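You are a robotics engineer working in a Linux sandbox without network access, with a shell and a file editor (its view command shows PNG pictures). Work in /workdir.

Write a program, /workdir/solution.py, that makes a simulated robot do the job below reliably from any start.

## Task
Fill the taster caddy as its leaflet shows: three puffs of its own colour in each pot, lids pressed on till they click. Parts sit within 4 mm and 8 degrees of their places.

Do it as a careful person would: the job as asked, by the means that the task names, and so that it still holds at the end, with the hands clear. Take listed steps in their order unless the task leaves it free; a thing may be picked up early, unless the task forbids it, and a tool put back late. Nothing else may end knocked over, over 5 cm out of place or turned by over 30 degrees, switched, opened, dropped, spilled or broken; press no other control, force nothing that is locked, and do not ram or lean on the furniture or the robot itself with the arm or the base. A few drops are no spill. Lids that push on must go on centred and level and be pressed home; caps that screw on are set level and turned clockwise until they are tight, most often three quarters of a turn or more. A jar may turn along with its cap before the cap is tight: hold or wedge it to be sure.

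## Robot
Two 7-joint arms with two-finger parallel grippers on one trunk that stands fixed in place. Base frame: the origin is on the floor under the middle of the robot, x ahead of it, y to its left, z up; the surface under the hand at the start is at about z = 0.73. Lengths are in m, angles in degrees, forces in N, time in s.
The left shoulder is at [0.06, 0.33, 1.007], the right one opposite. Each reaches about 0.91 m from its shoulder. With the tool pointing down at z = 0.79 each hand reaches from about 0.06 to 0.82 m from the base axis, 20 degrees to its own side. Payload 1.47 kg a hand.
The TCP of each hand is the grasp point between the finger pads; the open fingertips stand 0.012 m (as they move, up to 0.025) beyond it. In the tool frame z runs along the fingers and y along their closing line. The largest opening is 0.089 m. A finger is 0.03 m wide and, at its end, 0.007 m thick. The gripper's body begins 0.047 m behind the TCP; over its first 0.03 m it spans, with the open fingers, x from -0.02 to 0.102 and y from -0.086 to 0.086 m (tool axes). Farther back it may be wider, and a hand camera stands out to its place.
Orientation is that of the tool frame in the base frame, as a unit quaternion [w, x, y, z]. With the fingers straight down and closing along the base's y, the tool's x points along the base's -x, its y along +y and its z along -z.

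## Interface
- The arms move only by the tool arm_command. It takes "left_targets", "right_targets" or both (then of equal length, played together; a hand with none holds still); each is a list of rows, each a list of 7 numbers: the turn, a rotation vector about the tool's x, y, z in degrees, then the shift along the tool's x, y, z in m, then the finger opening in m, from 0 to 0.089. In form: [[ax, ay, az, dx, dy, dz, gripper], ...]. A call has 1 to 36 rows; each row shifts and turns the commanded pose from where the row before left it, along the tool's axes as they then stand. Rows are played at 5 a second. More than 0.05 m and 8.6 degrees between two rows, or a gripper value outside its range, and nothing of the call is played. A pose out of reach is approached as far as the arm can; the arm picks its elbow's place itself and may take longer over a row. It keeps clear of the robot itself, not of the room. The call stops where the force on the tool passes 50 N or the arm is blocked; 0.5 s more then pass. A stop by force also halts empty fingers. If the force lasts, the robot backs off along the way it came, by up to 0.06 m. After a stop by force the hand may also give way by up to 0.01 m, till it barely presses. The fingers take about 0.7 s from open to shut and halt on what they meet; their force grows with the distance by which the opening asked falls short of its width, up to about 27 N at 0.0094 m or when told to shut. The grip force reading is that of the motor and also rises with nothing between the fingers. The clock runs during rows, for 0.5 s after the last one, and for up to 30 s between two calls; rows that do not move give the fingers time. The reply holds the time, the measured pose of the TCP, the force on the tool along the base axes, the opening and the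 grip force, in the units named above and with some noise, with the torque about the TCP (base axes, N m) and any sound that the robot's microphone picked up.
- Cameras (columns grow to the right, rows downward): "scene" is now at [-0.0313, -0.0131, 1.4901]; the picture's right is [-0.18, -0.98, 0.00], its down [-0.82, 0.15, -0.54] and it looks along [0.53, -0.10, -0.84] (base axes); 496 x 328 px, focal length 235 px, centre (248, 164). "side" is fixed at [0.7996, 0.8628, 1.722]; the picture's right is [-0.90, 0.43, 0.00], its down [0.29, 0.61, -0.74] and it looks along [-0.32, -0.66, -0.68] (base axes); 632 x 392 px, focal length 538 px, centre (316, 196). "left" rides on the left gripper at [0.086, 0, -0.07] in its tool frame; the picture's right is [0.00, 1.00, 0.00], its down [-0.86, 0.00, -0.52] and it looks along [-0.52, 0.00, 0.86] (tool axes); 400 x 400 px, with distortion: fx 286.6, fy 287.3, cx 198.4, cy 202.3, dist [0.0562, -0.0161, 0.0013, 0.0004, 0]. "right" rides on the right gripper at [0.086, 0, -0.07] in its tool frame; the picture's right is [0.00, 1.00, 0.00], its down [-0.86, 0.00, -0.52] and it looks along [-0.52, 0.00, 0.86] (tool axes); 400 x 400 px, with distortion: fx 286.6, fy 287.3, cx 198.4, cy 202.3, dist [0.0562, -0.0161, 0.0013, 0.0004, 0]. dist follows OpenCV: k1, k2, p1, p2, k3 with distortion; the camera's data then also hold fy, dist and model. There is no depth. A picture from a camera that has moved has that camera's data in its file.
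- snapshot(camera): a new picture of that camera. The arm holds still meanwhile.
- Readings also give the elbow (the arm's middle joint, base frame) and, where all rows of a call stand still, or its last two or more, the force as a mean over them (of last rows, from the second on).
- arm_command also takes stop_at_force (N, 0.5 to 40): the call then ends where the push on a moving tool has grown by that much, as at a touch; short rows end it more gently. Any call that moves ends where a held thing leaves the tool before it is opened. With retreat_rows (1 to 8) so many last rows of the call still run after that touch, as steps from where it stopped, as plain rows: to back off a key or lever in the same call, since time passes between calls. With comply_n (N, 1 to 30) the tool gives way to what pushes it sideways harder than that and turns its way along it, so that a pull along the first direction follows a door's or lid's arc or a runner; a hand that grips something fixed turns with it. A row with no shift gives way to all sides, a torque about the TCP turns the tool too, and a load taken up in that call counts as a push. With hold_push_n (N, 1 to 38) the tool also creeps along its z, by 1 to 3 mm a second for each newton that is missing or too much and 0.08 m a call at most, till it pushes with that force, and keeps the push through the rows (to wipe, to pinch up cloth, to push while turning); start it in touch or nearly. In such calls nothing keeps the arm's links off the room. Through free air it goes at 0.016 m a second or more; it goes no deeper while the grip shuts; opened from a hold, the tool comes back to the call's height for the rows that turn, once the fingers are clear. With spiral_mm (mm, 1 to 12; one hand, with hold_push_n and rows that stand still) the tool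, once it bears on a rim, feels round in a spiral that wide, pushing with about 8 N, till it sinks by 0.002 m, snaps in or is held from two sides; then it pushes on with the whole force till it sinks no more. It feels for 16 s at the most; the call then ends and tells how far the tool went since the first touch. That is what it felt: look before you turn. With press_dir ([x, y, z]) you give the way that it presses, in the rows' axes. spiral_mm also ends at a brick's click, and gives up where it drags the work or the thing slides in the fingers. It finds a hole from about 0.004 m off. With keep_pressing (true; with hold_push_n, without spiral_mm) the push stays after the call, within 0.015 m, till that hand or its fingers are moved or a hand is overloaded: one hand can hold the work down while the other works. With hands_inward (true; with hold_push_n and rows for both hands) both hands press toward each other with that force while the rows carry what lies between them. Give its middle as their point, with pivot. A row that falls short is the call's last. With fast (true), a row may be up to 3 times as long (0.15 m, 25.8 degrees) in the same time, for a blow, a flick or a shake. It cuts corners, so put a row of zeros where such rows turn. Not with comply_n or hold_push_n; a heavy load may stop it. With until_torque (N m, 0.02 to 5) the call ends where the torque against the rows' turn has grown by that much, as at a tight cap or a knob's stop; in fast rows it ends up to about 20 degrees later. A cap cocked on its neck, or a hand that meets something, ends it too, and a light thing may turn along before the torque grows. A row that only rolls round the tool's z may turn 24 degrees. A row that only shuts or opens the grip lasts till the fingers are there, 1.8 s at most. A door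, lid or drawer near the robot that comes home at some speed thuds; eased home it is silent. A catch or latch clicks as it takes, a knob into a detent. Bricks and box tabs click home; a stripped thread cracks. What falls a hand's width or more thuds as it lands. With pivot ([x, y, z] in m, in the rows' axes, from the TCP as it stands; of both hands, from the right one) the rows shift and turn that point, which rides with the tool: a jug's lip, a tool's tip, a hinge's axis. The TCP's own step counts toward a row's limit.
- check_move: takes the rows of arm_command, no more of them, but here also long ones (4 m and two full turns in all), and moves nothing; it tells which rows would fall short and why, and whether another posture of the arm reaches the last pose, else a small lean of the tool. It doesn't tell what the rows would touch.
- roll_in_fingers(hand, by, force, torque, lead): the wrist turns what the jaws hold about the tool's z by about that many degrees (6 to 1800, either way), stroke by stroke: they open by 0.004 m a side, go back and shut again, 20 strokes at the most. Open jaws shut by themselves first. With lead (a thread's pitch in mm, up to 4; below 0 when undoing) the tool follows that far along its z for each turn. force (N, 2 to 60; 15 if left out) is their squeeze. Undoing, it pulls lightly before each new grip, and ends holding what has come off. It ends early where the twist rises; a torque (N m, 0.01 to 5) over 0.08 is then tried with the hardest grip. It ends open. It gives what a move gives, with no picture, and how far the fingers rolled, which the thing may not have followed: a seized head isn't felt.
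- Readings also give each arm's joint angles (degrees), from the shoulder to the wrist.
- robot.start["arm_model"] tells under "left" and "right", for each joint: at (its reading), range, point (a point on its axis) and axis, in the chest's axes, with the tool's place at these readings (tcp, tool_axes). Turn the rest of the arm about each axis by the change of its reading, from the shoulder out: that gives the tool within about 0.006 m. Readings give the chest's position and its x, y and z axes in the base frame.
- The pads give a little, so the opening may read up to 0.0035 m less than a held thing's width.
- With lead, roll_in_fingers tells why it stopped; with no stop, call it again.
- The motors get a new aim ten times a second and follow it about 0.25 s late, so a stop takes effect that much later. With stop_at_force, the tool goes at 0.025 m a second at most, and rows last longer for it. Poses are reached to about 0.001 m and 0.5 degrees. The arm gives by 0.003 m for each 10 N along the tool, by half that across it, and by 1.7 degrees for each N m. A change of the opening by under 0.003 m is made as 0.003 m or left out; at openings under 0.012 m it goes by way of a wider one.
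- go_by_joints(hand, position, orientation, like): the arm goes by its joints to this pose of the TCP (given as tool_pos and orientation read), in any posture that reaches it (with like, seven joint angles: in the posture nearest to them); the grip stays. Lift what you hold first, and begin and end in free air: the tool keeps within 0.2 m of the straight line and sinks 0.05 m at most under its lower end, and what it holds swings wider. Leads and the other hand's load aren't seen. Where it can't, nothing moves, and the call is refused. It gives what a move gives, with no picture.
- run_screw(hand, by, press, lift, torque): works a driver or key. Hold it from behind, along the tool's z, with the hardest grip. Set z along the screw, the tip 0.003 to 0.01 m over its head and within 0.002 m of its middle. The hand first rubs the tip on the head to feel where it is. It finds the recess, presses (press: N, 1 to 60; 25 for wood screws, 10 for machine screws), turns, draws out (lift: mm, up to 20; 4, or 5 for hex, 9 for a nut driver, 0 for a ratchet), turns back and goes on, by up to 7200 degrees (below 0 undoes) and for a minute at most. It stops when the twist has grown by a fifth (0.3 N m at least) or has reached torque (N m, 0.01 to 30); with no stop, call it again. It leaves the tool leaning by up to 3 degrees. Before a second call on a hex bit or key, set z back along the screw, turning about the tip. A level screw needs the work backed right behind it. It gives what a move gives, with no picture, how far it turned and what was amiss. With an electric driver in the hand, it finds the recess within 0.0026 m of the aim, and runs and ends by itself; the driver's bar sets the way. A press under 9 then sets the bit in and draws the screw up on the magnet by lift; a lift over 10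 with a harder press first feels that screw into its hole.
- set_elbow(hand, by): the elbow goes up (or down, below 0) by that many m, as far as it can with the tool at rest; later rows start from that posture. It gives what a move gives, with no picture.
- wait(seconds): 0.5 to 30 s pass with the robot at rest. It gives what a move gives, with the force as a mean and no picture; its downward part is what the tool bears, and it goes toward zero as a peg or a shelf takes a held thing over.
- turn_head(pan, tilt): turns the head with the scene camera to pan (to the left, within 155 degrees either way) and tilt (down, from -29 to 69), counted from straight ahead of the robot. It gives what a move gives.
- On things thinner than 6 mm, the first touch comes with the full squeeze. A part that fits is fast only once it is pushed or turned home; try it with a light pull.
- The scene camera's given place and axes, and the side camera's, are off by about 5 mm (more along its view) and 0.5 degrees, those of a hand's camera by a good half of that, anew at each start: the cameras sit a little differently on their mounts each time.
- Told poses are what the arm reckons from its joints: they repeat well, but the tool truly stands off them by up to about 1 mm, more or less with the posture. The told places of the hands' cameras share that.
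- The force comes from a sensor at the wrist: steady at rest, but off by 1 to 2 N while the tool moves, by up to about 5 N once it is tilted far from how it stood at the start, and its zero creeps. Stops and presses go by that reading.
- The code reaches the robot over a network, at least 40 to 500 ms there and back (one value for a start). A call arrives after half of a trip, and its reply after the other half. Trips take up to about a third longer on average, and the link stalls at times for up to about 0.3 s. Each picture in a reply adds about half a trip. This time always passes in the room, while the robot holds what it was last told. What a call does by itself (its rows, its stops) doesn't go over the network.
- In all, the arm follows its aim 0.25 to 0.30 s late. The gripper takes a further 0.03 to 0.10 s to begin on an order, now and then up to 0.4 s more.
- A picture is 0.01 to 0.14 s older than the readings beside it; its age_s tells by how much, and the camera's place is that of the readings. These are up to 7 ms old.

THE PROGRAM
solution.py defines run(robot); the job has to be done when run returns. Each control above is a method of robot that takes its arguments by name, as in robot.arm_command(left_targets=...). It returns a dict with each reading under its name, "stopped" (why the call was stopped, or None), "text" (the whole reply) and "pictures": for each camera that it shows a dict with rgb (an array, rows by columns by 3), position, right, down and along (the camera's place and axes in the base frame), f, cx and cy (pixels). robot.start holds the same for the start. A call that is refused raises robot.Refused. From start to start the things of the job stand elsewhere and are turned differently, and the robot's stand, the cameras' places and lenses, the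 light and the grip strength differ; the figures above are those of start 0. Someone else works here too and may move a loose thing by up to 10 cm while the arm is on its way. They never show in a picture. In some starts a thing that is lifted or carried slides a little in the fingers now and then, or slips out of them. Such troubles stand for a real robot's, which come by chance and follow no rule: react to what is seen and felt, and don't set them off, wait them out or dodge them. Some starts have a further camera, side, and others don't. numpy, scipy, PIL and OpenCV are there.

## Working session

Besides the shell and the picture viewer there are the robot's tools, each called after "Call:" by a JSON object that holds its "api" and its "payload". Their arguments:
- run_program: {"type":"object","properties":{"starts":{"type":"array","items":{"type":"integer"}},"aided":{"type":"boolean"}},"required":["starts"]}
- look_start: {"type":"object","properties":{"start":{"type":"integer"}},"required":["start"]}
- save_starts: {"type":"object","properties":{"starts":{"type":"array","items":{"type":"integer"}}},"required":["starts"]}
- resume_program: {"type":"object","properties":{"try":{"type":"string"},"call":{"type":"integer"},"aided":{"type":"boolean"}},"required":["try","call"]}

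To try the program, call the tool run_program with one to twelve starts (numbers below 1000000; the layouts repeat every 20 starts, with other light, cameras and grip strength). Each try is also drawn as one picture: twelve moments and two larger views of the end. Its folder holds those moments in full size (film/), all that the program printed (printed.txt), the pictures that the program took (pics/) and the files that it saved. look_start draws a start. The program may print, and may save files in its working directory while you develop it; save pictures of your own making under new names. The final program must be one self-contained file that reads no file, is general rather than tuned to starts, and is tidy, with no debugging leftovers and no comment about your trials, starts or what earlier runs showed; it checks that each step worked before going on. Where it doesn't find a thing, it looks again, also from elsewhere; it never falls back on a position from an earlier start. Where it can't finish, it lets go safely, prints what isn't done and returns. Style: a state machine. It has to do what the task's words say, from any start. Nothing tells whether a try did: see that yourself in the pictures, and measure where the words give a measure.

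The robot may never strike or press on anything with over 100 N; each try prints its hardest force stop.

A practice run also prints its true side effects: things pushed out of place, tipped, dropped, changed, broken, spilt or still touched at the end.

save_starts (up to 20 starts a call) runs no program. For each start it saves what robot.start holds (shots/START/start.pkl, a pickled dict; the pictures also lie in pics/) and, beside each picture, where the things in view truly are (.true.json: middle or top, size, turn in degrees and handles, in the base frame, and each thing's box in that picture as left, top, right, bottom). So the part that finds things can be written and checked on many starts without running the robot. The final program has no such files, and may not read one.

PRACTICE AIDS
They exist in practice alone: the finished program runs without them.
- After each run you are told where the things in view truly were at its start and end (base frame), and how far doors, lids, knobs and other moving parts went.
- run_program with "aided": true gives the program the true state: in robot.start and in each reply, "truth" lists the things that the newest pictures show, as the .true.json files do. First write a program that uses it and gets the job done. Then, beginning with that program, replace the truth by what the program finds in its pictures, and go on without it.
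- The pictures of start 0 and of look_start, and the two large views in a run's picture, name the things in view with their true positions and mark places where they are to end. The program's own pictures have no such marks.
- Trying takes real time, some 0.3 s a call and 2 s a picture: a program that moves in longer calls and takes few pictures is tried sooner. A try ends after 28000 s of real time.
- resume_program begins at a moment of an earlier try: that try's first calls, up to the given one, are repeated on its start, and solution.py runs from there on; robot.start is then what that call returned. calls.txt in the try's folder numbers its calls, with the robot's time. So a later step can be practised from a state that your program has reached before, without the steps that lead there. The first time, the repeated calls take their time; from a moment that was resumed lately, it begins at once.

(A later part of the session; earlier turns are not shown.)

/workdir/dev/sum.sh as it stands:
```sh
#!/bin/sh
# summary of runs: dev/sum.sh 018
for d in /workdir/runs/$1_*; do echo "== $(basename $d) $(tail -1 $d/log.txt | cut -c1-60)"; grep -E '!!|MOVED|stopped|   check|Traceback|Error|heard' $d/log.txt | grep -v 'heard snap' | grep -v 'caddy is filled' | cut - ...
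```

Call:
{"api": "run_program", "payload": {"starts": [1,14,2,4,5,6,7,8], "aided": true}}

```text
start 1: the program ran to its end; ended at 960 s after 691 calls; force stops 0; side effects: none; picture: runs/022_start1/film.png
truly, at the start (base frame, m): cheese pot middle [0.451, -0.245, 0.756], turned -147.0 degrees; cheese puff middle [0.59, 0.257, 0.75], turned 48.0 degrees; cheese puff middle [0.549, 0.205, 0.75], turned -173.0 degrees; cheese puff middle [0.617, 0.219, 0.75], turned 59.0 degrees; chilli pot middle [0.454, -0.445, 0.756], turned -28.0 degrees; chilli puff middle [0.581, 0.192, 0.75], turned 155.0 degrees; chilli puff middle [0.564, 0.147, 0.75], turned 119.0 degrees; chilli puff middle [0.622, 0.175, 0.75], turned -62.0 degrees; seaweed pot middle [0.553, -0.465, 0.756], turned 142.0 degrees; seaweed puff middle [0.651, 0.244, 0.75], turned 173.0 degrees; seaweed puff middle [0.671, 0.184, 0.75], turned 153.0 degrees; seaweed puff middle [0.63, 0.133, 0.75], turned -161.0 degrees; taster sign middle [0.724, -0.33, 0.773], turned -90.0 degrees; yellow pot lid middle [0.66, -0.291, 0.743], turned 50.0 degrees; red pot lid middle [0.781, -0.418, 0.742], turned -7.0 degrees; green pot lid middle [0.633, -0.445, 0.743], turned -90.0 degrees
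truly, at the end (base frame, m): cheese pot middle [0.627, -0.005, 0.76], turned -126.0 degrees; cheese puff middle [0.634, 0.0, 0.754], turned -21.0 degrees; cheese puff middle [0.617, -0.004, 0.754], turned 78.0 degrees; cheese puff middle [0.627, -0.016, 0.754], turned 38.0 degrees; chilli pot middle [0.626, -0.081, 0.76], turned 13.0 degrees; chilli puff middle [0.631, -0.09, 0.753], turned -105.0 degrees; chilli puff middle [0.617, -0.075, 0.753], turned -156.0 degrees; chilli puff middle [0.634, -0.071, 0.753], turned 60.0 degrees; seaweed pot middle [0.626, -0.156, 0.76], turned 174.0 degrees; seaweed puff middle [0.627, -0.148, 0.753], turned -63.0 degrees; seaweed puff middle [0.633, -0.163, 0.753], turned 12.0 degrees; seaweed puff middle [0.614, -0.159, 0.754], turned 76.0 degrees; taster sign middle [0.683, -0.08, 0.777], turned -90.0 degrees; yellow pot lid middle [0.627, -0.005, 0.775], turned 51.0 degrees; red pot lid middle [0.626, -0.081, 0.775], turned 107.0 degrees; green pot lid middle [0.626, -0.156, 0.775], turned -59.0 degrees
16 of 16

start 14: the program ran to its end; ended at 1041 s after 669 calls; force stops 0; side effects: none; picture: runs/022_start14/film.png
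truly, at the start (base frame, m): cheese pot middle [0.554, -0.421, 0.754], turned 130.0 degrees; cheese puff middle [0.59, 0.357, 0.75], turned 48.0 degrees; cheese puff middle [0.549, 0.305, 0.75], turned -173.0 degrees; cheese puff middle [0.617, 0.319, 0.75], turned 59.0 degrees; chilli pot middle [0.437, -0.32, 0.755], turned 176.0 degrees; chilli puff middle [0.581, 0.292, 0.75], turned 155.0 degrees; chilli puff middle [0.564, 0.247, 0.75], turned 119.0 degrees; chilli puff middle [0.622, 0.275, 0.75], turned -62.0 degrees; seaweed pot middle [0.55, -0.323, 0.756], turned 85.0 degrees; seaweed puff middle [0.651, 0.344, 0.75], turned 173.0 degrees; seaweed puff middle [0.671, 0.284, 0.75], turned 153.0 degrees; seaweed puff middle [0.63, 0.233, 0.75], turned -161.0 degrees; taster sign middle [0.724, -0.23, 0.773], turned -90.0 degrees; yellow pot lid middle [0.454, -0.107, 0.743], turned -102.0 degrees; red pot lid middle [0.713, -0.368, 0.743], turned -166.0 degrees; green pot lid middle [0.633, -0.345, 0.743], turned -90.0 degrees
truly, at the end (base frame, m): cheese pot middle [0.625, 0.096, 0.76], turned -138.0 degrees; cheese puff middle [0.625, 0.085, 0.754], turned -52.0 degrees; cheese puff middle [0.614, 0.1, 0.754], turned 102.0 degrees; cheese puff middle [0.631, 0.1, 0.754], turned 91.0 degrees; chilli pot middle [0.626, 0.019, 0.76], turned -153.0 degrees; chilli puff middle [0.619, 0.025, 0.754], turned 77.0 degrees; chilli puff middle [0.628, 0.009, 0.753], turned -105.0 degrees; chilli puff middle [0.634, 0.022, 0.754], turned -128.0 degrees; seaweed pot middle [0.626, -0.057, 0.76], turned 114.0 degrees; seaweed puff middle [0.63, -0.067, 0.754], turned 151.0 degrees; seaweed puff middle [0.616, -0.057, 0.754], turned 2.0 degrees; seaweed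 puff middle [0.631, -0.049, 0.754], turned 127.0 degrees; taster sign middle [0.682, 0.019, 0.777], turned -90.0 degrees; yellow pot lid middle [0.625, 0.096, 0.775], turned -72.0 degrees; red pot lid middle [0.626, 0.019, 0.775], turned -136.0 degrees; green pot lid middle [0.626, -0.057, 0.775], turned -60.0 degrees
16 of 16

start 2: the program ran to its end; ended at 774 s after 661 calls; force stops 0; side effects: none; picture: runs/022_start2/film.png
truly, at the start (base frame, m): cheese pot middle [0.667, -0.4, 0.756], turned 133.0 degrees; cheese puff middle [0.54, 0.357, 0.75], turned 48.0 degrees; cheese puff middle [0.499, 0.305, 0.75], turned -173.0 degrees; cheese puff middle [0.567, 0.319, 0.75], turned 59.0 degrees; chilli pot middle [0.42, 0.014, 0.756], turned 56.0 degrees; chilli puff middle [0.531, 0.292, 0.75], turned 155.0 degrees; chilli puff middle [0.514, 0.247, 0.75], turned 119.0 degrees; chilli puff middle [0.572, 0.275, 0.75], turned -62.0 degrees; seaweed pot middle [0.475, -0.27, 0.756], turned 60.0 degrees; seaweed puff middle [0.601, 0.344, 0.75], turned 173.0 degrees; seaweed puff middle [0.621, 0.285, 0.75], turned 153.0 degrees; seaweed puff middle [0.58, 0.233, 0.75], turned -161.0 degrees; taster sign middle [0.674, -0.23, 0.773], turned -90.0 degrees; yellow pot lid middle [0.651, -0.147, 0.743], turned -1.0 degrees; red pot lid middle [0.399, -0.092, 0.743], turned -115.0 degrees; green pot lid middle [0.53, -0.367, 0.743], turned 132.0 degrees
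truly, at the end (base frame, m): cheese pot middle [0.575, 0.096, 0.76], turned -176.0 degrees; cheese puff middle [0.585, 0.089, 0.754], turned 161.0 degrees; cheese puff middle [0.566, 0.09, 0.754], turned 77.0 degrees; cheese puff middle [0.578, 0.107, 0.753], turned 166.0 degrees; chilli pot middle [0.575, 0.02, 0.76], turned 46.0 degrees; chilli puff middle [0.564, 0.017, 0.754], turned 120.0 degrees; chilli puff middle [0.586, 0.017, 0.755], turned 124.0 degrees; chilli puff middle [0.576, 0.031, 0.753], turned -5.0 degrees; seaweed pot middle [0.576, -0.056, 0.76], turned 80.0 degrees; seaweed puff middle [0.565, -0.057, 0.753], turned 176.0 degrees; seaweed puff middle [0.581, -0.048, 0.754], turned -6.0 degrees; seaweed puff middle [0.582, -0.063, 0.754], turned 138.0 degrees; taster sign middle [0.632, 0.02, 0.777], turned -90.0 degrees; yellow pot lid middle [0.575, 0.096, 0.775], turned 19.0 degrees; red pot lid middle [0.575, 0.02, 0.775], turned -124.0 degrees; green pot lid middle [0.576, -0.056, 0.775], turned 162.0 degrees
16 of 16

start 4: the program ran to its end; ended at 796 s after 620 calls; force stops 0; side effects: none; picture: runs/022_start4/film.png
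truly, at the start (base frame, m): cheese pot middle [0.392, -0.036, 0.756], turned 36.0 degrees; cheese puff middle [0.49, 0.407, 0.75], turned 49.0 degrees; cheese puff middle [0.449, 0.355, 0.75], turned -173.0 degrees; cheese puff middle [0.517, 0.369, 0.75], turned 59.0 degrees; chilli pot middle [0.403, -0.129, 0.756], turned -60.0 degrees; chilli puff middle [0.481, 0.342, 0.75], turned 155.0 degrees; chilli puff middle [0.464, 0.297, 0.75], turned 119.0 degrees; chilli puff middle [0.522, 0.325, 0.75], turned -62.0 degrees; seaweed pot middle [0.444, -0.31, 0.756], turned -72.0 degrees; seaweed puff middle [0.551, 0.394, 0.75], turned 173.0 degrees; seaweed puff middle [0.571, 0.335, 0.75], turned 153.0 degrees; seaweed puff middle [0.53, 0.283, 0.75], turned -161.0 degrees; taster sign middle [0.624, -0.18, 0.773], turned -90.0 degrees; yellow pot lid middle [0.649, -0.303, 0.743], turned 146.0 degrees; red pot lid middle [0.533, -0.205, 0.743], turned -90.0 degrees; green pot lid middle [0.533, -0.295, 0.743], turned -90.0 degrees
truly, at the end (base frame, m): cheese pot middle [0.527, 0.146, 0.76], turned 66.0 degrees; cheese puff middle [0.53, 0.14, 0.753], turned -21.0 degrees; cheese puff middle [0.515, 0.149, 0.754], turned 101.0 degrees; cheese puff middle [0.532, 0.156, 0.754], turned 47.0 degrees; chilli pot middle [0.526, 0.071, 0.76], turned -60.0 degrees; chilli puff middle [0.531, 0.061, 0.754], turned 120.0 degrees; chilli puff middle [0.516, 0.07, 0.754], turned 96.0 degrees; chilli puff middle [0.529, 0.079, 0.754], turned -146.0 degrees; seaweed pot middle [0.525, -0.006, 0.76], turned -42.0 degrees; seaweed puff middle [0.533, -0.011, 0.754], turned -103.0 degrees; seaweed puff middle [0.52, 0.004, 0.753], turned -50.0 degrees; seaweed puff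 middle [0.516, -0.014, 0.754], turned 113.0 degrees; taster sign middle [0.624, -0.18, 0.773], turned -90.0 degrees; yellow pot lid middle [0.527, 0.146, 0.777], turned 157.0 degrees; red pot lid middle [0.533, -0.205, 0.743], turned -90.0 degrees; green pot lid middle [0.533, -0.295, 0.743], turned -90.0 degrees
12 of 16

start 5: the program ran to its end; ended at 696 s after 536 calls; force stops 0; side effects: none; picture: runs/022_start5/film.png
truly, at the start (base frame, m): cheese pot middle [0.311, -0.159, 0.756], turned 158.0 degrees; cheese puff middle [0.44, 0.457, 0.75], turned 49.0 degrees; cheese puff middle [0.399, 0.405, 0.75], turned -173.0 degrees; cheese puff middle [0.467, 0.419, 0.75], turned 59.0 degrees; chilli pot middle [0.402, -0.146, 0.756], turned -112.0 degrees; chilli puff middle [0.431, 0.392, 0.75], turned 155.0 degrees; chilli puff middle [0.414, 0.347, 0.75], turned 119.0 degrees; chilli puff middle [0.472, 0.375, 0.75], turned -62.0 degrees; seaweed pot middle [0.377, -0.266, 0.756], turned -109.0 degrees; seaweed puff middle [0.501, 0.444, 0.75], turned 173.0 degrees; seaweed puff middle [0.521, 0.385, 0.75], turned 153.0 degrees; seaweed puff middle [0.48, 0.333, 0.75], turned -161.0 degrees; taster sign middle [0.574, -0.13, 0.773], turned -90.0 degrees; yellow pot lid middle [0.632, -0.157, 0.741], turned -77.0 degrees; red pot lid middle [0.506, -0.162, 0.743], turned 111.0 degrees; green pot lid middle [0.483, -0.245, 0.743], turned -90.0 degrees
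truly, at the end (base frame, m): cheese pot middle [0.477, 0.197, 0.76], turned 178.0 degrees; cheese puff middle [0.484, 0.187, 0.754], turned 172.0 degrees; cheese puff middle [0.468, 0.188, 0.754], turned 42.0 degrees; cheese puff middle [0.481, 0.207, 0.754], turned 34.0 degrees; chilli pot middle [0.477, 0.119, 0.76], turned -111.0 degrees; chilli puff middle [0.467, 0.112, 0.753], turned 43.0 degrees; chilli puff middle [0.476, 0.129, 0.753], turned 4.0 degrees; chilli puff middle [0.485, 0.111, 0.754], turned 145.0 degrees; seaweed pot middle [0.476, 0.045, 0.76], turned -89.0 degrees; seaweed puff middle [0.482, 0.04, 0.753], turned -174.0 degrees; seaweed puff middle [0.465, 0.045, 0.754], turned -6.0 degrees; seaweed puff middle [0.482, 0.056, 0.754], turned 128.0 degrees; taster sign middle [0.574, -0.13, 0.773], turned -90.0 degrees; yellow pot lid middle [0.632, -0.157, 0.741], turned -77.0 degrees; red pot lid middle [0.506, -0.162, 0.743], turned 111.0 degrees; green pot lid middle [0.483, -0.245, 0.743], turned -90.0 degrees
12 of 16

start 6: the program ran to its end; ended at 832 s after 685 calls; force stops 0; side effects: none; picture: runs/022_start6/film.png
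truly, at the start (base frame, m): cheese pot middle [0.296, -0.063, 0.756], turned 46.0 degrees; cheese puff middle [0.39, 0.457, 0.75], turned 48.0 degrees; cheese puff middle [0.349, 0.405, 0.75], turned -173.0 degrees; cheese puff middle [0.417, 0.419, 0.75], turned 59.0 degrees; chilli pot middle [0.549, -0.028, 0.756], turned 142.0 degrees; chilli puff middle [0.381, 0.392, 0.75], turned 155.0 degrees; chilli puff middle [0.364, 0.347, 0.75], turned 119.0 degrees; chilli puff middle [0.422, 0.375, 0.75], turned -62.0 degrees; seaweed pot middle [0.303, -0.162, 0.756], turned 14.0 degrees; seaweed puff middle [0.451, 0.444, 0.75], turned 173.0 degrees; seaweed puff middle [0.472, 0.385, 0.75], turned 153.0 degrees; seaweed puff middle [0.43, 0.333, 0.75], turned -161.0 degrees; taster sign middle [0.524, -0.13, 0.773], turned -90.0 degrees; yellow pot lid middle [0.241, -0.248, 0.743], turned 54.0 degrees; red pot lid middle [0.421, -0.054, 0.743], turned -179.0 degrees; green pot lid middle [0.433, -0.245, 0.743], turned -90.0 degrees
truly, at the end (base frame, m): cheese pot middle [0.426, 0.196, 0.76], turned 86.0 degrees; cheese puff middle [0.428, 0.207, 0.753], turned -88.0 degrees; cheese puff middle [0.413, 0.195, 0.754], turned 74.0 degrees; cheese puff middle [0.436, 0.193, 0.753], turned 82.0 degrees; chilli pot middle [0.428, 0.12, 0.76], turned 173.0 degrees; chilli puff middle [0.42, 0.123, 0.754], turned 88.0 degrees; chilli puff middle [0.426, 0.108, 0.754], turned 97.0 degrees; chilli puff middle [0.437, 0.125, 0.753], turned -78.0 degrees; seaweed pot middle [0.426, 0.044, 0.76], turned 24.0 degrees; seaweed puff middle [0.431, 0.053, 0.754], turned 143.0 degrees; seaweed puff middle [0.414, 0.043, 0.754], turned 20.0 degrees; seaweed puff middle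 [0.429, 0.035, 0.753], turned 178.0 degrees; taster sign middle [0.483, 0.121, 0.777], turned -90.0 degrees; yellow pot lid middle [0.426, 0.196, 0.775], turned 104.0 degrees; red pot lid middle [0.428, 0.12, 0.775], turned 162.0 degrees; green pot lid middle [0.426, 0.044, 0.775], turned -70.0 degrees
16 of 16

start 7: the program ran to its end; ended at 750 s after 522 calls; force stops 0; side effects: none; picture: runs/022_start7/film.png
truly, at the start (base frame, m): cheese pot middle [0.23, 0.096, 0.753], turned 84.0 degrees; cheese puff middle [0.39, 0.407, 0.75], turned 49.0 degrees; cheese puff middle [0.349, 0.355, 0.75], turned -173.0 degrees; cheese puff middle [0.417, 0.369, 0.75], turned 59.0 degrees; chilli pot middle [0.279, -0.132, 0.756], turned 39.0 degrees; chilli puff middle [0.381, 0.342, 0.75], turned 155.0 degrees; chilli puff middle [0.364, 0.297, 0.75], turned 119.0 degrees; chilli puff middle [0.422, 0.325, 0.75], turned -62.0 degrees; seaweed pot middle [0.362, -0.283, 0.756], turned 178.0 degrees; seaweed puff middle [0.451, 0.394, 0.75], turned 173.0 degrees; seaweed puff middle [0.471, 0.335, 0.75], turned 153.0 degrees; seaweed puff middle [0.43, 0.283, 0.75], turned -161.0 degrees; taster sign middle [0.524, -0.18, 0.773], turned -90.0 degrees; yellow pot lid middle [0.256, -0.014, 0.743], turned -62.0 degrees; red pot lid middle [0.433, -0.205, 0.743], turned -90.0 degrees; green pot lid middle [0.433, -0.295, 0.743], turned -90.0 degrees
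truly, at the end (base frame, m): cheese pot middle [0.426, 0.146, 0.76], turned 115.0 degrees; cheese puff middle [0.434, 0.137, 0.754], turned -40.0 degrees; cheese puff middle [0.431, 0.156, 0.754], turned 76.0 degrees; cheese puff middle [0.416, 0.146, 0.754], turned 74.0 degrees; chilli pot middle [0.426, 0.069, 0.76], turned 30.0 degrees; chilli puff middle [0.423, 0.079, 0.753], turned 139.0 degrees; chilli puff middle [0.435, 0.064, 0.753], turned -30.0 degrees; chilli puff middle [0.418, 0.062, 0.754], turned -131.0 degrees; seaweed pot middle [0.426, -0.006, 0.76], turned -162.0 degrees; seaweed puff middle [0.451, 0.394, 0.75], turned 173.0 degrees; seaweed puff middle [0.416, -0.006, 0.754], turned -6.0 degrees; seaweed puff middle [0.43, 0.283, 0.75], turned -161.0 degrees; taster sign middle [0.524, -0.18, 0.773], turned -90.0 degrees; yellow pot lid middle [0.256, -0.014, 0.743], turned -62.0 degrees; red pot lid middle [0.433, -0.205, 0.743], turned -90.0 degrees; green pot lid middle [0.433, -0.295, 0.743], turned -90.0 degrees
9 of 16

start 8: the program ran to its end; ended at 809 s after 721 calls; force stops 0; side effects: none; picture: runs/022_start8/film.png
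truly, at the start (base frame, m): cheese pot middle [0.32, 0.093, 0.756], turned -2.0 degrees; cheese puff middle [0.44, 0.357, 0.75], turned 49.0 degrees; cheese puff middle [0.399, 0.305, 0.75], turned -173.0 degrees; cheese puff middle [0.467, 0.319, 0.75], turned 59.0 degrees; chilli pot middle [0.636, -0.292, 0.753], turned 165.0 degrees; chilli puff middle [0.431, 0.292, 0.75], turned 155.0 degrees; chilli puff middle [0.414, 0.247, 0.75], turned 119.0 degrees; chilli puff middle [0.472, 0.275, 0.75], turned -62.0 degrees; seaweed pot middle [0.349, -0.369, 0.756], turned -145.0 degrees; seaweed puff middle [0.501, 0.344, 0.75], turned 173.0 degrees; seaweed puff middle [0.521, 0.285, 0.75], turned 153.0 degrees; seaweed puff middle [0.48, 0.233, 0.75], turned -161.0 degrees; taster sign middle [0.574, -0.23, 0.773], turned -90.0 degrees; yellow pot lid middle [0.313, 0.002, 0.743], turned 59.0 degrees; red pot lid middle [0.47, -0.221, 0.743], turned 165.0 degrees; green pot lid middle [0.483, -0.345, 0.743], turned -90.0 degrees
truly, at the end (base frame, m): cheese pot middle [0.476, 0.097, 0.76], turned 7.0 degrees; cheese puff middle [0.487, 0.096, 0.753], turned 153.0 degrees; cheese puff middle [0.469, 0.096, 0.754], turned 37.0 degrees; cheese puff middle [0.477, 0.109, 0.754], turned -71.0 degrees; chilli pot middle [0.477, 0.021, 0.76], turned 45.0 degrees; chilli puff middle [0.48, 0.015, 0.754], turned 124.0 degrees; chilli puff middle [0.465, 0.021, 0.754], turned 84.0 degrees; chilli puff middle [0.484, 0.031, 0.754], turned -44.0 degrees; seaweed pot middle [0.477, -0.055, 0.76], turned -105.0 degrees; seaweed puff middle [0.485, -0.062, 0.754], turned -177.0 degrees; seaweed puff middle [0.467, -0.055, 0.754], turned -6.0 degrees; seaweed puff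 middle [0.479, -0.043, 0.754], turned 91.0 degrees; taster sign middle [0.533, 0.021, 0.777], turned -90.0 degrees; yellow pot lid middle [0.476, 0.097, 0.775], turned 80.0 degrees; red pot lid middle [0.477, 0.021, 0.775], turned -175.0 degrees; green pot lid middle [0.477, -0.055, 0.775], turned -70.0 degrees
16 of 16
```

```bash
cd /workdir; sed -i "s/grep -v 'heard snap'/grep -v 'heard snap' | grep -v '^.[0-9][0-9] .*check'/" dev/sum.sh; dev/sum.sh 022 150 12
```

```text
== 022_start1 [691 959s] end 108 pictures
[144 196s]    MOVED seaweed pot [0.553, -0.465, 0.756] -> [0.562, -0.413, 0.756] tilt 0
[144 196s] !! GRASP, the green pot: it is no longer there
== 022_start14 [669 1041s] end 105 pictures
== 022_start2 [661 774s] end 102 pictures
== 022_start4 [620 796s] end 118 pictures
[620 796s] !! Not in place: the yellow lid, the red lid, the green lid, the sign
== 022_start5 [536 696s] end 96 pictures
[488 638s] !! GRASP, the yellow lid: no way to grip it
[493 643s] !! GRASP, the yellow lid: no way to grip it
[498 649s] !! GRASP, the yellow lid: no way to grip it
[503 654s] !! GRASP, the yellow lid: no way to grip it
[508 660s] !! GRASP, the yellow lid: no way to grip it
[513 665s] !! GRASP, the yellow lid: no way to grip it
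[518 670s] !! GRASP, the yellow lid: no way to grip it
[523 676s] !! GRASP, the yellow lid: no way to grip it
[528 681s] !! GRASP, the yellow lid: no way to grip it
[533 686s] !! GRASP, the yellow lid: no way to grip it
[536 696s] !! Not in place: the yellow lid, the red lid, the green lid, the sign
== 022_start6 [685 832s] end 112 pictures
[150 194s]    MOVED seaweed pot [0.303, -0.162, 0.756] -> [0.328, -0.199, 0.756] tilt 0
[150 194s] !! GRASP, the green pot: it is no longer there
[155 198s]    MOVED seaweed pot [0.328, -0.199, 0.756] -> [0.349, -0.23, 0.756] tilt 0
[604 728s]    stopped stopped in row 2 (left hand): the held thing left the tool; the comman w 0.0172
== 022_start7 [522 750s] end 108 pictures
[522 750s] !! Not in place: a green puff, a green puff, a green puff, the yellow lid, the red lid, the green lid, the sign
== 022_start8 [721 809s] end 115 pictures
[629 707s]    MOVED green pot lid [0.483, -0.345, 0.743] -> [0.473, -0.333, 0.743] tilt 0
[629 707s] !! GRASP, the green lid: it is no longer there
[634 711s]    MOVED green pot lid [0.473, -0.333, 0.743] -> [0.431, -0.285, 0.743] tilt 0
```

```bash
cd /workdir && wc -l src/*.py dev/*.py && cat build.sh && cat src/1_core.py
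```

```text
  317 src/1_core.py
  372 src/2_vision.py
  197 src/3_plan.py
  475 src/4_job.py
   62 dev/base.py
   67 dev/collect.py
   71 dev/data.py
    5 dev/ed.py
   41 dev/exp1.py
   19 dev/exp2.py
   75 dev/hook.py
   28 dev/m1.py
   24 dev/m2.py
   39 dev/m3.py
   16 dev/m4.py
   47 dev/meas.py
   16 dev/mont.py
    3 dev/show.py
 1874 total
#!/bin/sh
cd /workdir
if [ "$1" = final ]; then cat src/*.py > solution.py; else cat src/*.py dev/hook.py > solution.py; fi
python3 -c "import ast;ast.parse(open('solution.py').read())" && wc -l solution.py
"""Fills the taster caddy: pots into the wells, three puffs into each pot, lids on, sign into the slot.

A pose is [x, y, z, tilt about x, tilt about y, yaw] in metres and degrees. It describes an
upright frame, for the hands too: z points up along the fingers, x away from the hand's camera.
"""
import copy
import itertools
from dataclasses import dataclass
from enum import Enum, auto

import cv2
import numpy as np
from scipy.spatial.transform import Rotation

TABLE, BOARD = 0.730, 0.738
TRAVEL = 0.865
OPEN = 0.089
CAMERA = np.array([-0.086, 0.0, 0.070])
TOOL_AXES = np.diag([-1.0, 1.0, -1.0])
UP = np.array([0.0, 0.0, 1.0])
COLOURS = ('yellow', 'red', 'green')


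# ---------------------------------------------------------------- geometry

def make_pose(at, yaw=0.0, tilt=(0.0, 0.0)):
    return np.array([*at, *tilt, yaw], float)


def frame(pose):
    return cv2.Rodrigues(np.radians([pose[3], pose[4], 0.0]))[0] @ cv2.Rodrigues(np.radians(pose[5]) * UP)[0]


def to_world(pose, points):
    return np.asarray(points) @ frame(pose).T + pose[:3]


def to_local(pose, points):
    return (np.asarray(points) - pose[:3]) @ frame(pose)


def wrap(angle):
    return (angle + 180.0) % 360.0 - 180.0


def bearing(vector):
    return np.degrees(np.arctan2(vector[1], vector[0]))


def toward(angle):
    return np.array([np.cos(np.radians(angle)), np.sin(np.radians(angle)), 0.0])


def tilt_of(axis):
    """The tilt that turns the vertical into this axis."""
    level = np.hypot(axis[0], axis[1])
    return np.degrees(np.arctan2(level, axis[2])) * np.array([-axis[1], axis[0]]) / max(level, 1e-9)


def pose_of(at, axes, near_yaw=0.0):
    pose = make_pose(at, 0.0, tilt_of(axes[:, 2]))
    pose[5] = near_yaw + wrap(bearing(frame(pose).T @ axes[:, 0]) - near_yaw)
    return pose


def compose(outer, inner):
    return pose_of(to_world(outer, inner[:3]), frame(outer) @ frame(inner), outer[5] + inner[5])


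def relative(outer, pose):
    """The pose as seen from the frame of another."""
    return pose_of(to_local(outer, pose[:3]), frame(outer).T @ frame(pose), pose[5] - outer[5])


def leaning(at, yaw, lean):
    """A hand pose whose fingers point ahead, away from the camera, by this angle."""
    return make_pose(at, yaw, -lean * toward(yaw + 90)[:2])


def shifted(pose, by):
    return np.r_[pose[:3] + by, pose[3:]]


def at_height(pose, z):
    return np.r_[pose[:2], z, pose[3:]]


def with_yaw(pose, yaw):
    return np.r_[pose[:5], yaw]


def slope(pose):
    return np.hypot(pose[3], pose[4])


def gap(a, b):
    return np.hypot(a[0] - b[0], a[1] - b[1])


def circle(radius, height, count=48):
    angle = np.linspace(0, 2 * np.pi, count, endpoint=False)
    return np.c_[radius * np.cos(angle), radius * np.sin(angle), np.full(count, height)]


def lathe(*profile):
    return np.vstack([circle(radius, height) for radius, height in profile])


def grid(xs, ys, zs):
    return np.array(list(itertools.product(xs, ys, zs)), float)


def finger_reach(opening):
    """How far the fingertips stand beyond the grasp point: the links swing as the jaws close."""
    return np.sqrt(0.055 ** 2 - (opening / 2 - 0.009) ** 2) - 0.0298


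def finger_parts(opening, side):
    """One finger as convex pieces in the hand's frame: tip, blade and link."""
    pieces = ([(0.015, 0.007, 0.000), (0.015, 0.007, 0.018)],
              [(0.015, 0.012, 0.018), (0.015, 0.013, 0.035)],
              [(0.018, 0.018, 0.035), (0.018, 0.029, 0.046), (0.018, 0.042, 0.056), (0.018, 0.042, 0.075)])
    return [np.vstack([grid(np.linspace(-half, half, 9), side * (opening / 2 + np.linspace(0, thick, 3)),
                            [height - finger_reach(opening)]) for half, thick, height in piece])
            for piece in pieces]


def hand_points(opening):
    fingers = finger_parts(opening, 1) + finger_parts(opening, -1)
    camera = grid(np.linspace(-0.102, -0.04, 6), np.linspace(-0.024, 0.024, 5), [0.050])
    body = grid(np.linspace(-0.04, 0.04, 5), np.linspace(-0.065, 0.065, 9), [0.077])
    return np.vstack(fingers + [camera, body])


# ---------------------------------------------------------------- cameras

class View:
    """One picture with its camera model."""

    def __init__(self, picture, mount=np.zeros(6), white=np.ones(3)):
        self.raw = picture['rgb'].astype(np.float32)
        self.told_at = np.array(picture['position'], float)
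        self.told_axes = Rotation.from_matrix(
            np.array([picture['right'], picture['down'], picture['along']], float).T).as_matrix()
        self.focal = np.array([picture['f'], picture.get('fy', picture['f'])], float)
        self.centre = np.array([picture['cx'], picture['cy']], float)
        self.dist = np.array(picture.get('dist', np.zeros(5)), float)
        self.free = np.ones(self.raw.shape[:2], np.float32)
        self.remount(mount)
        self.balance(white)

    def remount(self, mount):
        self.at = self.told_at + self.told_axes @ mount[:3]
        self.axes = self.told_axes @ Rotation.from_rotvec(np.radians(mount[3:])).as_matrix()

    def balance(self, white):
        self.rgb = self.raw / white.astype(np.float32)
        self.masks = {}

    def without(self, bodies, margin=4):
        """The same view, with the pixels behind these convex bodies marked as telling nothing."""
        view = copy.copy(self)
        view.free = self.free.copy()
        for points in bodies:
            ahead = points[(points - self.at) @ self.axes[:, 2] > 0.015]
            if len(ahead) > 2:
                hull = cv2.convexHull(self.project(ahead).round().astype(np.int32))
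                cv2.fillConvexPoly(view.free, hull, 0)
                cv2.polylines(view.free, [hull], True, 0, 2 * margin)
        return view

    def seen_from(self, pose):
        """The same view, in the frame of this pose."""
        view = copy.copy(self)
        view.at, view.axes = to_local(pose, self.at), frame(pose).T @ self.axes
        return view

    def project(self, points):
        local = (np.asarray(points) - self.at) @ self.axes
        flat = np.clip(local[..., :2] / np.maximum(local[..., 2:], 1e-3), -50, 50)
        x, y = flat[..., 0], flat[..., 1]
        k1, k2, p1, p2, k3 = self.dist
        r2 = np.minimum(x * x + y * y, 1.3)
        radial = 1 + r2 * (k1 + r2 * (k2 + r2 * k3))
        bent = np.stack([x * radial + 2 * p1 * x * y + p2 * (r2 + 2 * x * x),
                         y * radial + 2 * p2 * x * y + p1 * (r2 + 2 * y * y)], -1)
        return bent * self.focal + self.centre

    def ground(self, pixels, z):
        """Where the rays of these pixels meet the level z."""
        bent = (np.asarray(pixels, float).reshape(-1, 1, 2) - self.centre) / self.focal
        flat = cv2.undistortPoints(bent, np.eye(3), self.dist).reshape(-1, 2)
        rays = np.c_[flat, np.ones(len(flat))] @ self.axes.T
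        return self.at + rays * (z - self.at[2]) / np.minimum(rays[:, 2:], -1e-3)

    def scale(self, point):
        """Pixels per metre at a point."""
        return self.focal[0] / max((point[:3] - self.at) @ self.axes[:, 2], 1e-3)


# ---------------------------------------------------------------- hands

class Hand:
    """One arm with its gripper and camera. Every move is planned from the measured pose."""

    def __init__(self, robot, side):
        self.robot, self.side = robot, side
        self.outward = 1 if side == 'left' else -1
        self.shoulder = np.array(robot.start['chest position']) + [0.06, 0.33 * self.outward, 0.0]
        self.mount, self.white = np.zeros(6), np.ones(3)
        self.pose, self.grip, self.heard = np.zeros(6), OPEN, ''
        self.read(robot.start)

    def read(self, reply):
        w, x, y, z = reply[self.side + '_orientation']
        axes = Rotation.from_quat([x, y, z, w]).as_matrix() @ TOOL_AXES
        at = np.array(reply[self.side + '_tool_pos'], float)
        self.joints = reply[self.side + '_joint angles']
        self.pose = pose_of(at, axes, bearing(at - self.shoulder) + self.outward * (175 + self.joints[6]))
        self.force = np.array(reply[self.side + '_wrist_force'], float)
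        self.width = reply[self.side + '_gripper_width']
        self.squeeze = reply[self.side + '_finger_force']
        self.heard += str(reply.get('heard') or '')

    def stretch(self, pose):
        """How much of the arm's length a pose takes; over 1 is out of reach."""
        axis = frame(pose)[:, 2]
        wrist = pose[:3] + 0.247 * axis - self.shoulder
        back = wrist - axis * (wrist @ axis)
        return np.linalg.norm(wrist - 0.076 * back / np.linalg.norm(back)) / 0.635

    def wound(self, pose):
        """The same pose with its yaw counted as the wrist has to turn for it."""
        heading = bearing(pose[:3] - self.shoulder)
        return with_yaw(pose, heading + self.outward * (self.outward * (pose[5] - heading) % 360))

    def reaches(self, pose):
        turn = abs(self.wound(pose)[5] - bearing(pose[:3] - self.shoulder))
        return 10 < turn < 320 and 0.22 < self.stretch(pose) < 1

    def drawn_in(self, pose):
        """The pose, moved toward the shoulder till the arm is long enough for it."""
        while self.stretch(pose) > 1.005:
            pose = shifted(pose, 0.002 * toward(bearing(self.shoulder - pose[:3])))
        return pose

    def row(self, start, goal):
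        before, after = frame(start) @ TOOL_AXES, frame(goal) @ TOOL_AXES
        spin = np.degrees(Rotation.from_matrix(before.T @ after).as_rotvec())
        return [float(v) for v in (*spin, *(goal[:3] - start[:3]) @ before, self.grip)]

    def rows(self, path, step, turn=8.0):
        poses = [self.pose]
        for goal in path:
            change = goal - poses[-1]
            count = max(1, np.linalg.norm(change[:3]) / step, (slope(change) + abs(change[5])) / turn)
            poses += list(np.linspace(poses[-1], goal, int(np.ceil(count)) + 1)[1:])
        return [self.row(start, goal) for start, goal in zip(poses, poses[1:])]

    def play(self, rows, **options):
        """Plays rows and returns why they were stopped, or None."""
        for first in range(0, len(rows), 36):
            reply = self.robot.arm_command(**{self.side + '_targets': rows[first:first + 36]}, **options)
            self.read(reply)
            if reply['stopped']:
                return reply['stopped']
        return None

    def can_follow(self, path):
        rows = self.rows(path, 1.0, 60.0)
        return 'fall short' not in self.robot.check_move(**{self.side + '_targets': rows})['text']

    def move(self, *path, step=0.045, **options):
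        return self.play(self.rows(path, step), **options)

    def lift_elbow(self):
        """Brings back up an elbow that has swung out, where the joints soon meet their limits."""
        if min(abs(self.joints[1]), abs(self.joints[2])) > 45:
            self.read(self.robot.set_elbow(hand=self.side, by=0.3))

    def nudge(self, by):
        self.move(shifted(self.pose, by), step=0.02)

    def settle(self, pose):
        """Moves to a pose close by and takes out what error is left."""
        self.move(pose, step=0.02)
        for _ in range(3):
            if np.linalg.norm(pose[:3] - self.pose[:3]) > 0.0004:
                self.nudge(pose[:3] - self.pose[:3])

    def feel(self, pose, step=0.0015, force=3.0):
        """Moves gently to a pose, or till something is touched. Gives the distance that is left."""
        self.move(pose, step=step, stop_at_force=force)
        return np.linalg.norm(pose[:3] - self.pose[:3])

        """Moves the fingers and waits till they are there or have halted."""
        self.grip = float(opening)
        for wait in range(3):
            before = self.width
            self.play([[0.0] * 6 + [self.grip]] * 2)
            if abs(self.width - self.grip) < 0.001 or (wait and abs(self.width - before) < 0.001):
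                return

    def holds(self):
        return self.width > 0.0015 and self.squeeze > 1.6

    def look(self):
        view = View(self.robot.snapshot(camera=self.side)['pictures'][self.side], self.mount, self.white)
        return view.without([to_world(self.pose, piece) for side in (1, -1) for piece in finger_parts(self.width, side)])


def viewpoint(target, yaw, slant, distance, off_axis=31.0):
    """The hand pose whose camera sees a point along this yaw, at this angle from the vertical."""
    eye = target[:3] + distance * (np.cos(np.radians(slant)) * UP - np.sin(np.radians(slant)) * toward(yaw))
    pose = leaning(eye, yaw, slant - off_axis)
    return shifted(pose, -frame(pose) @ CAMERA)
```

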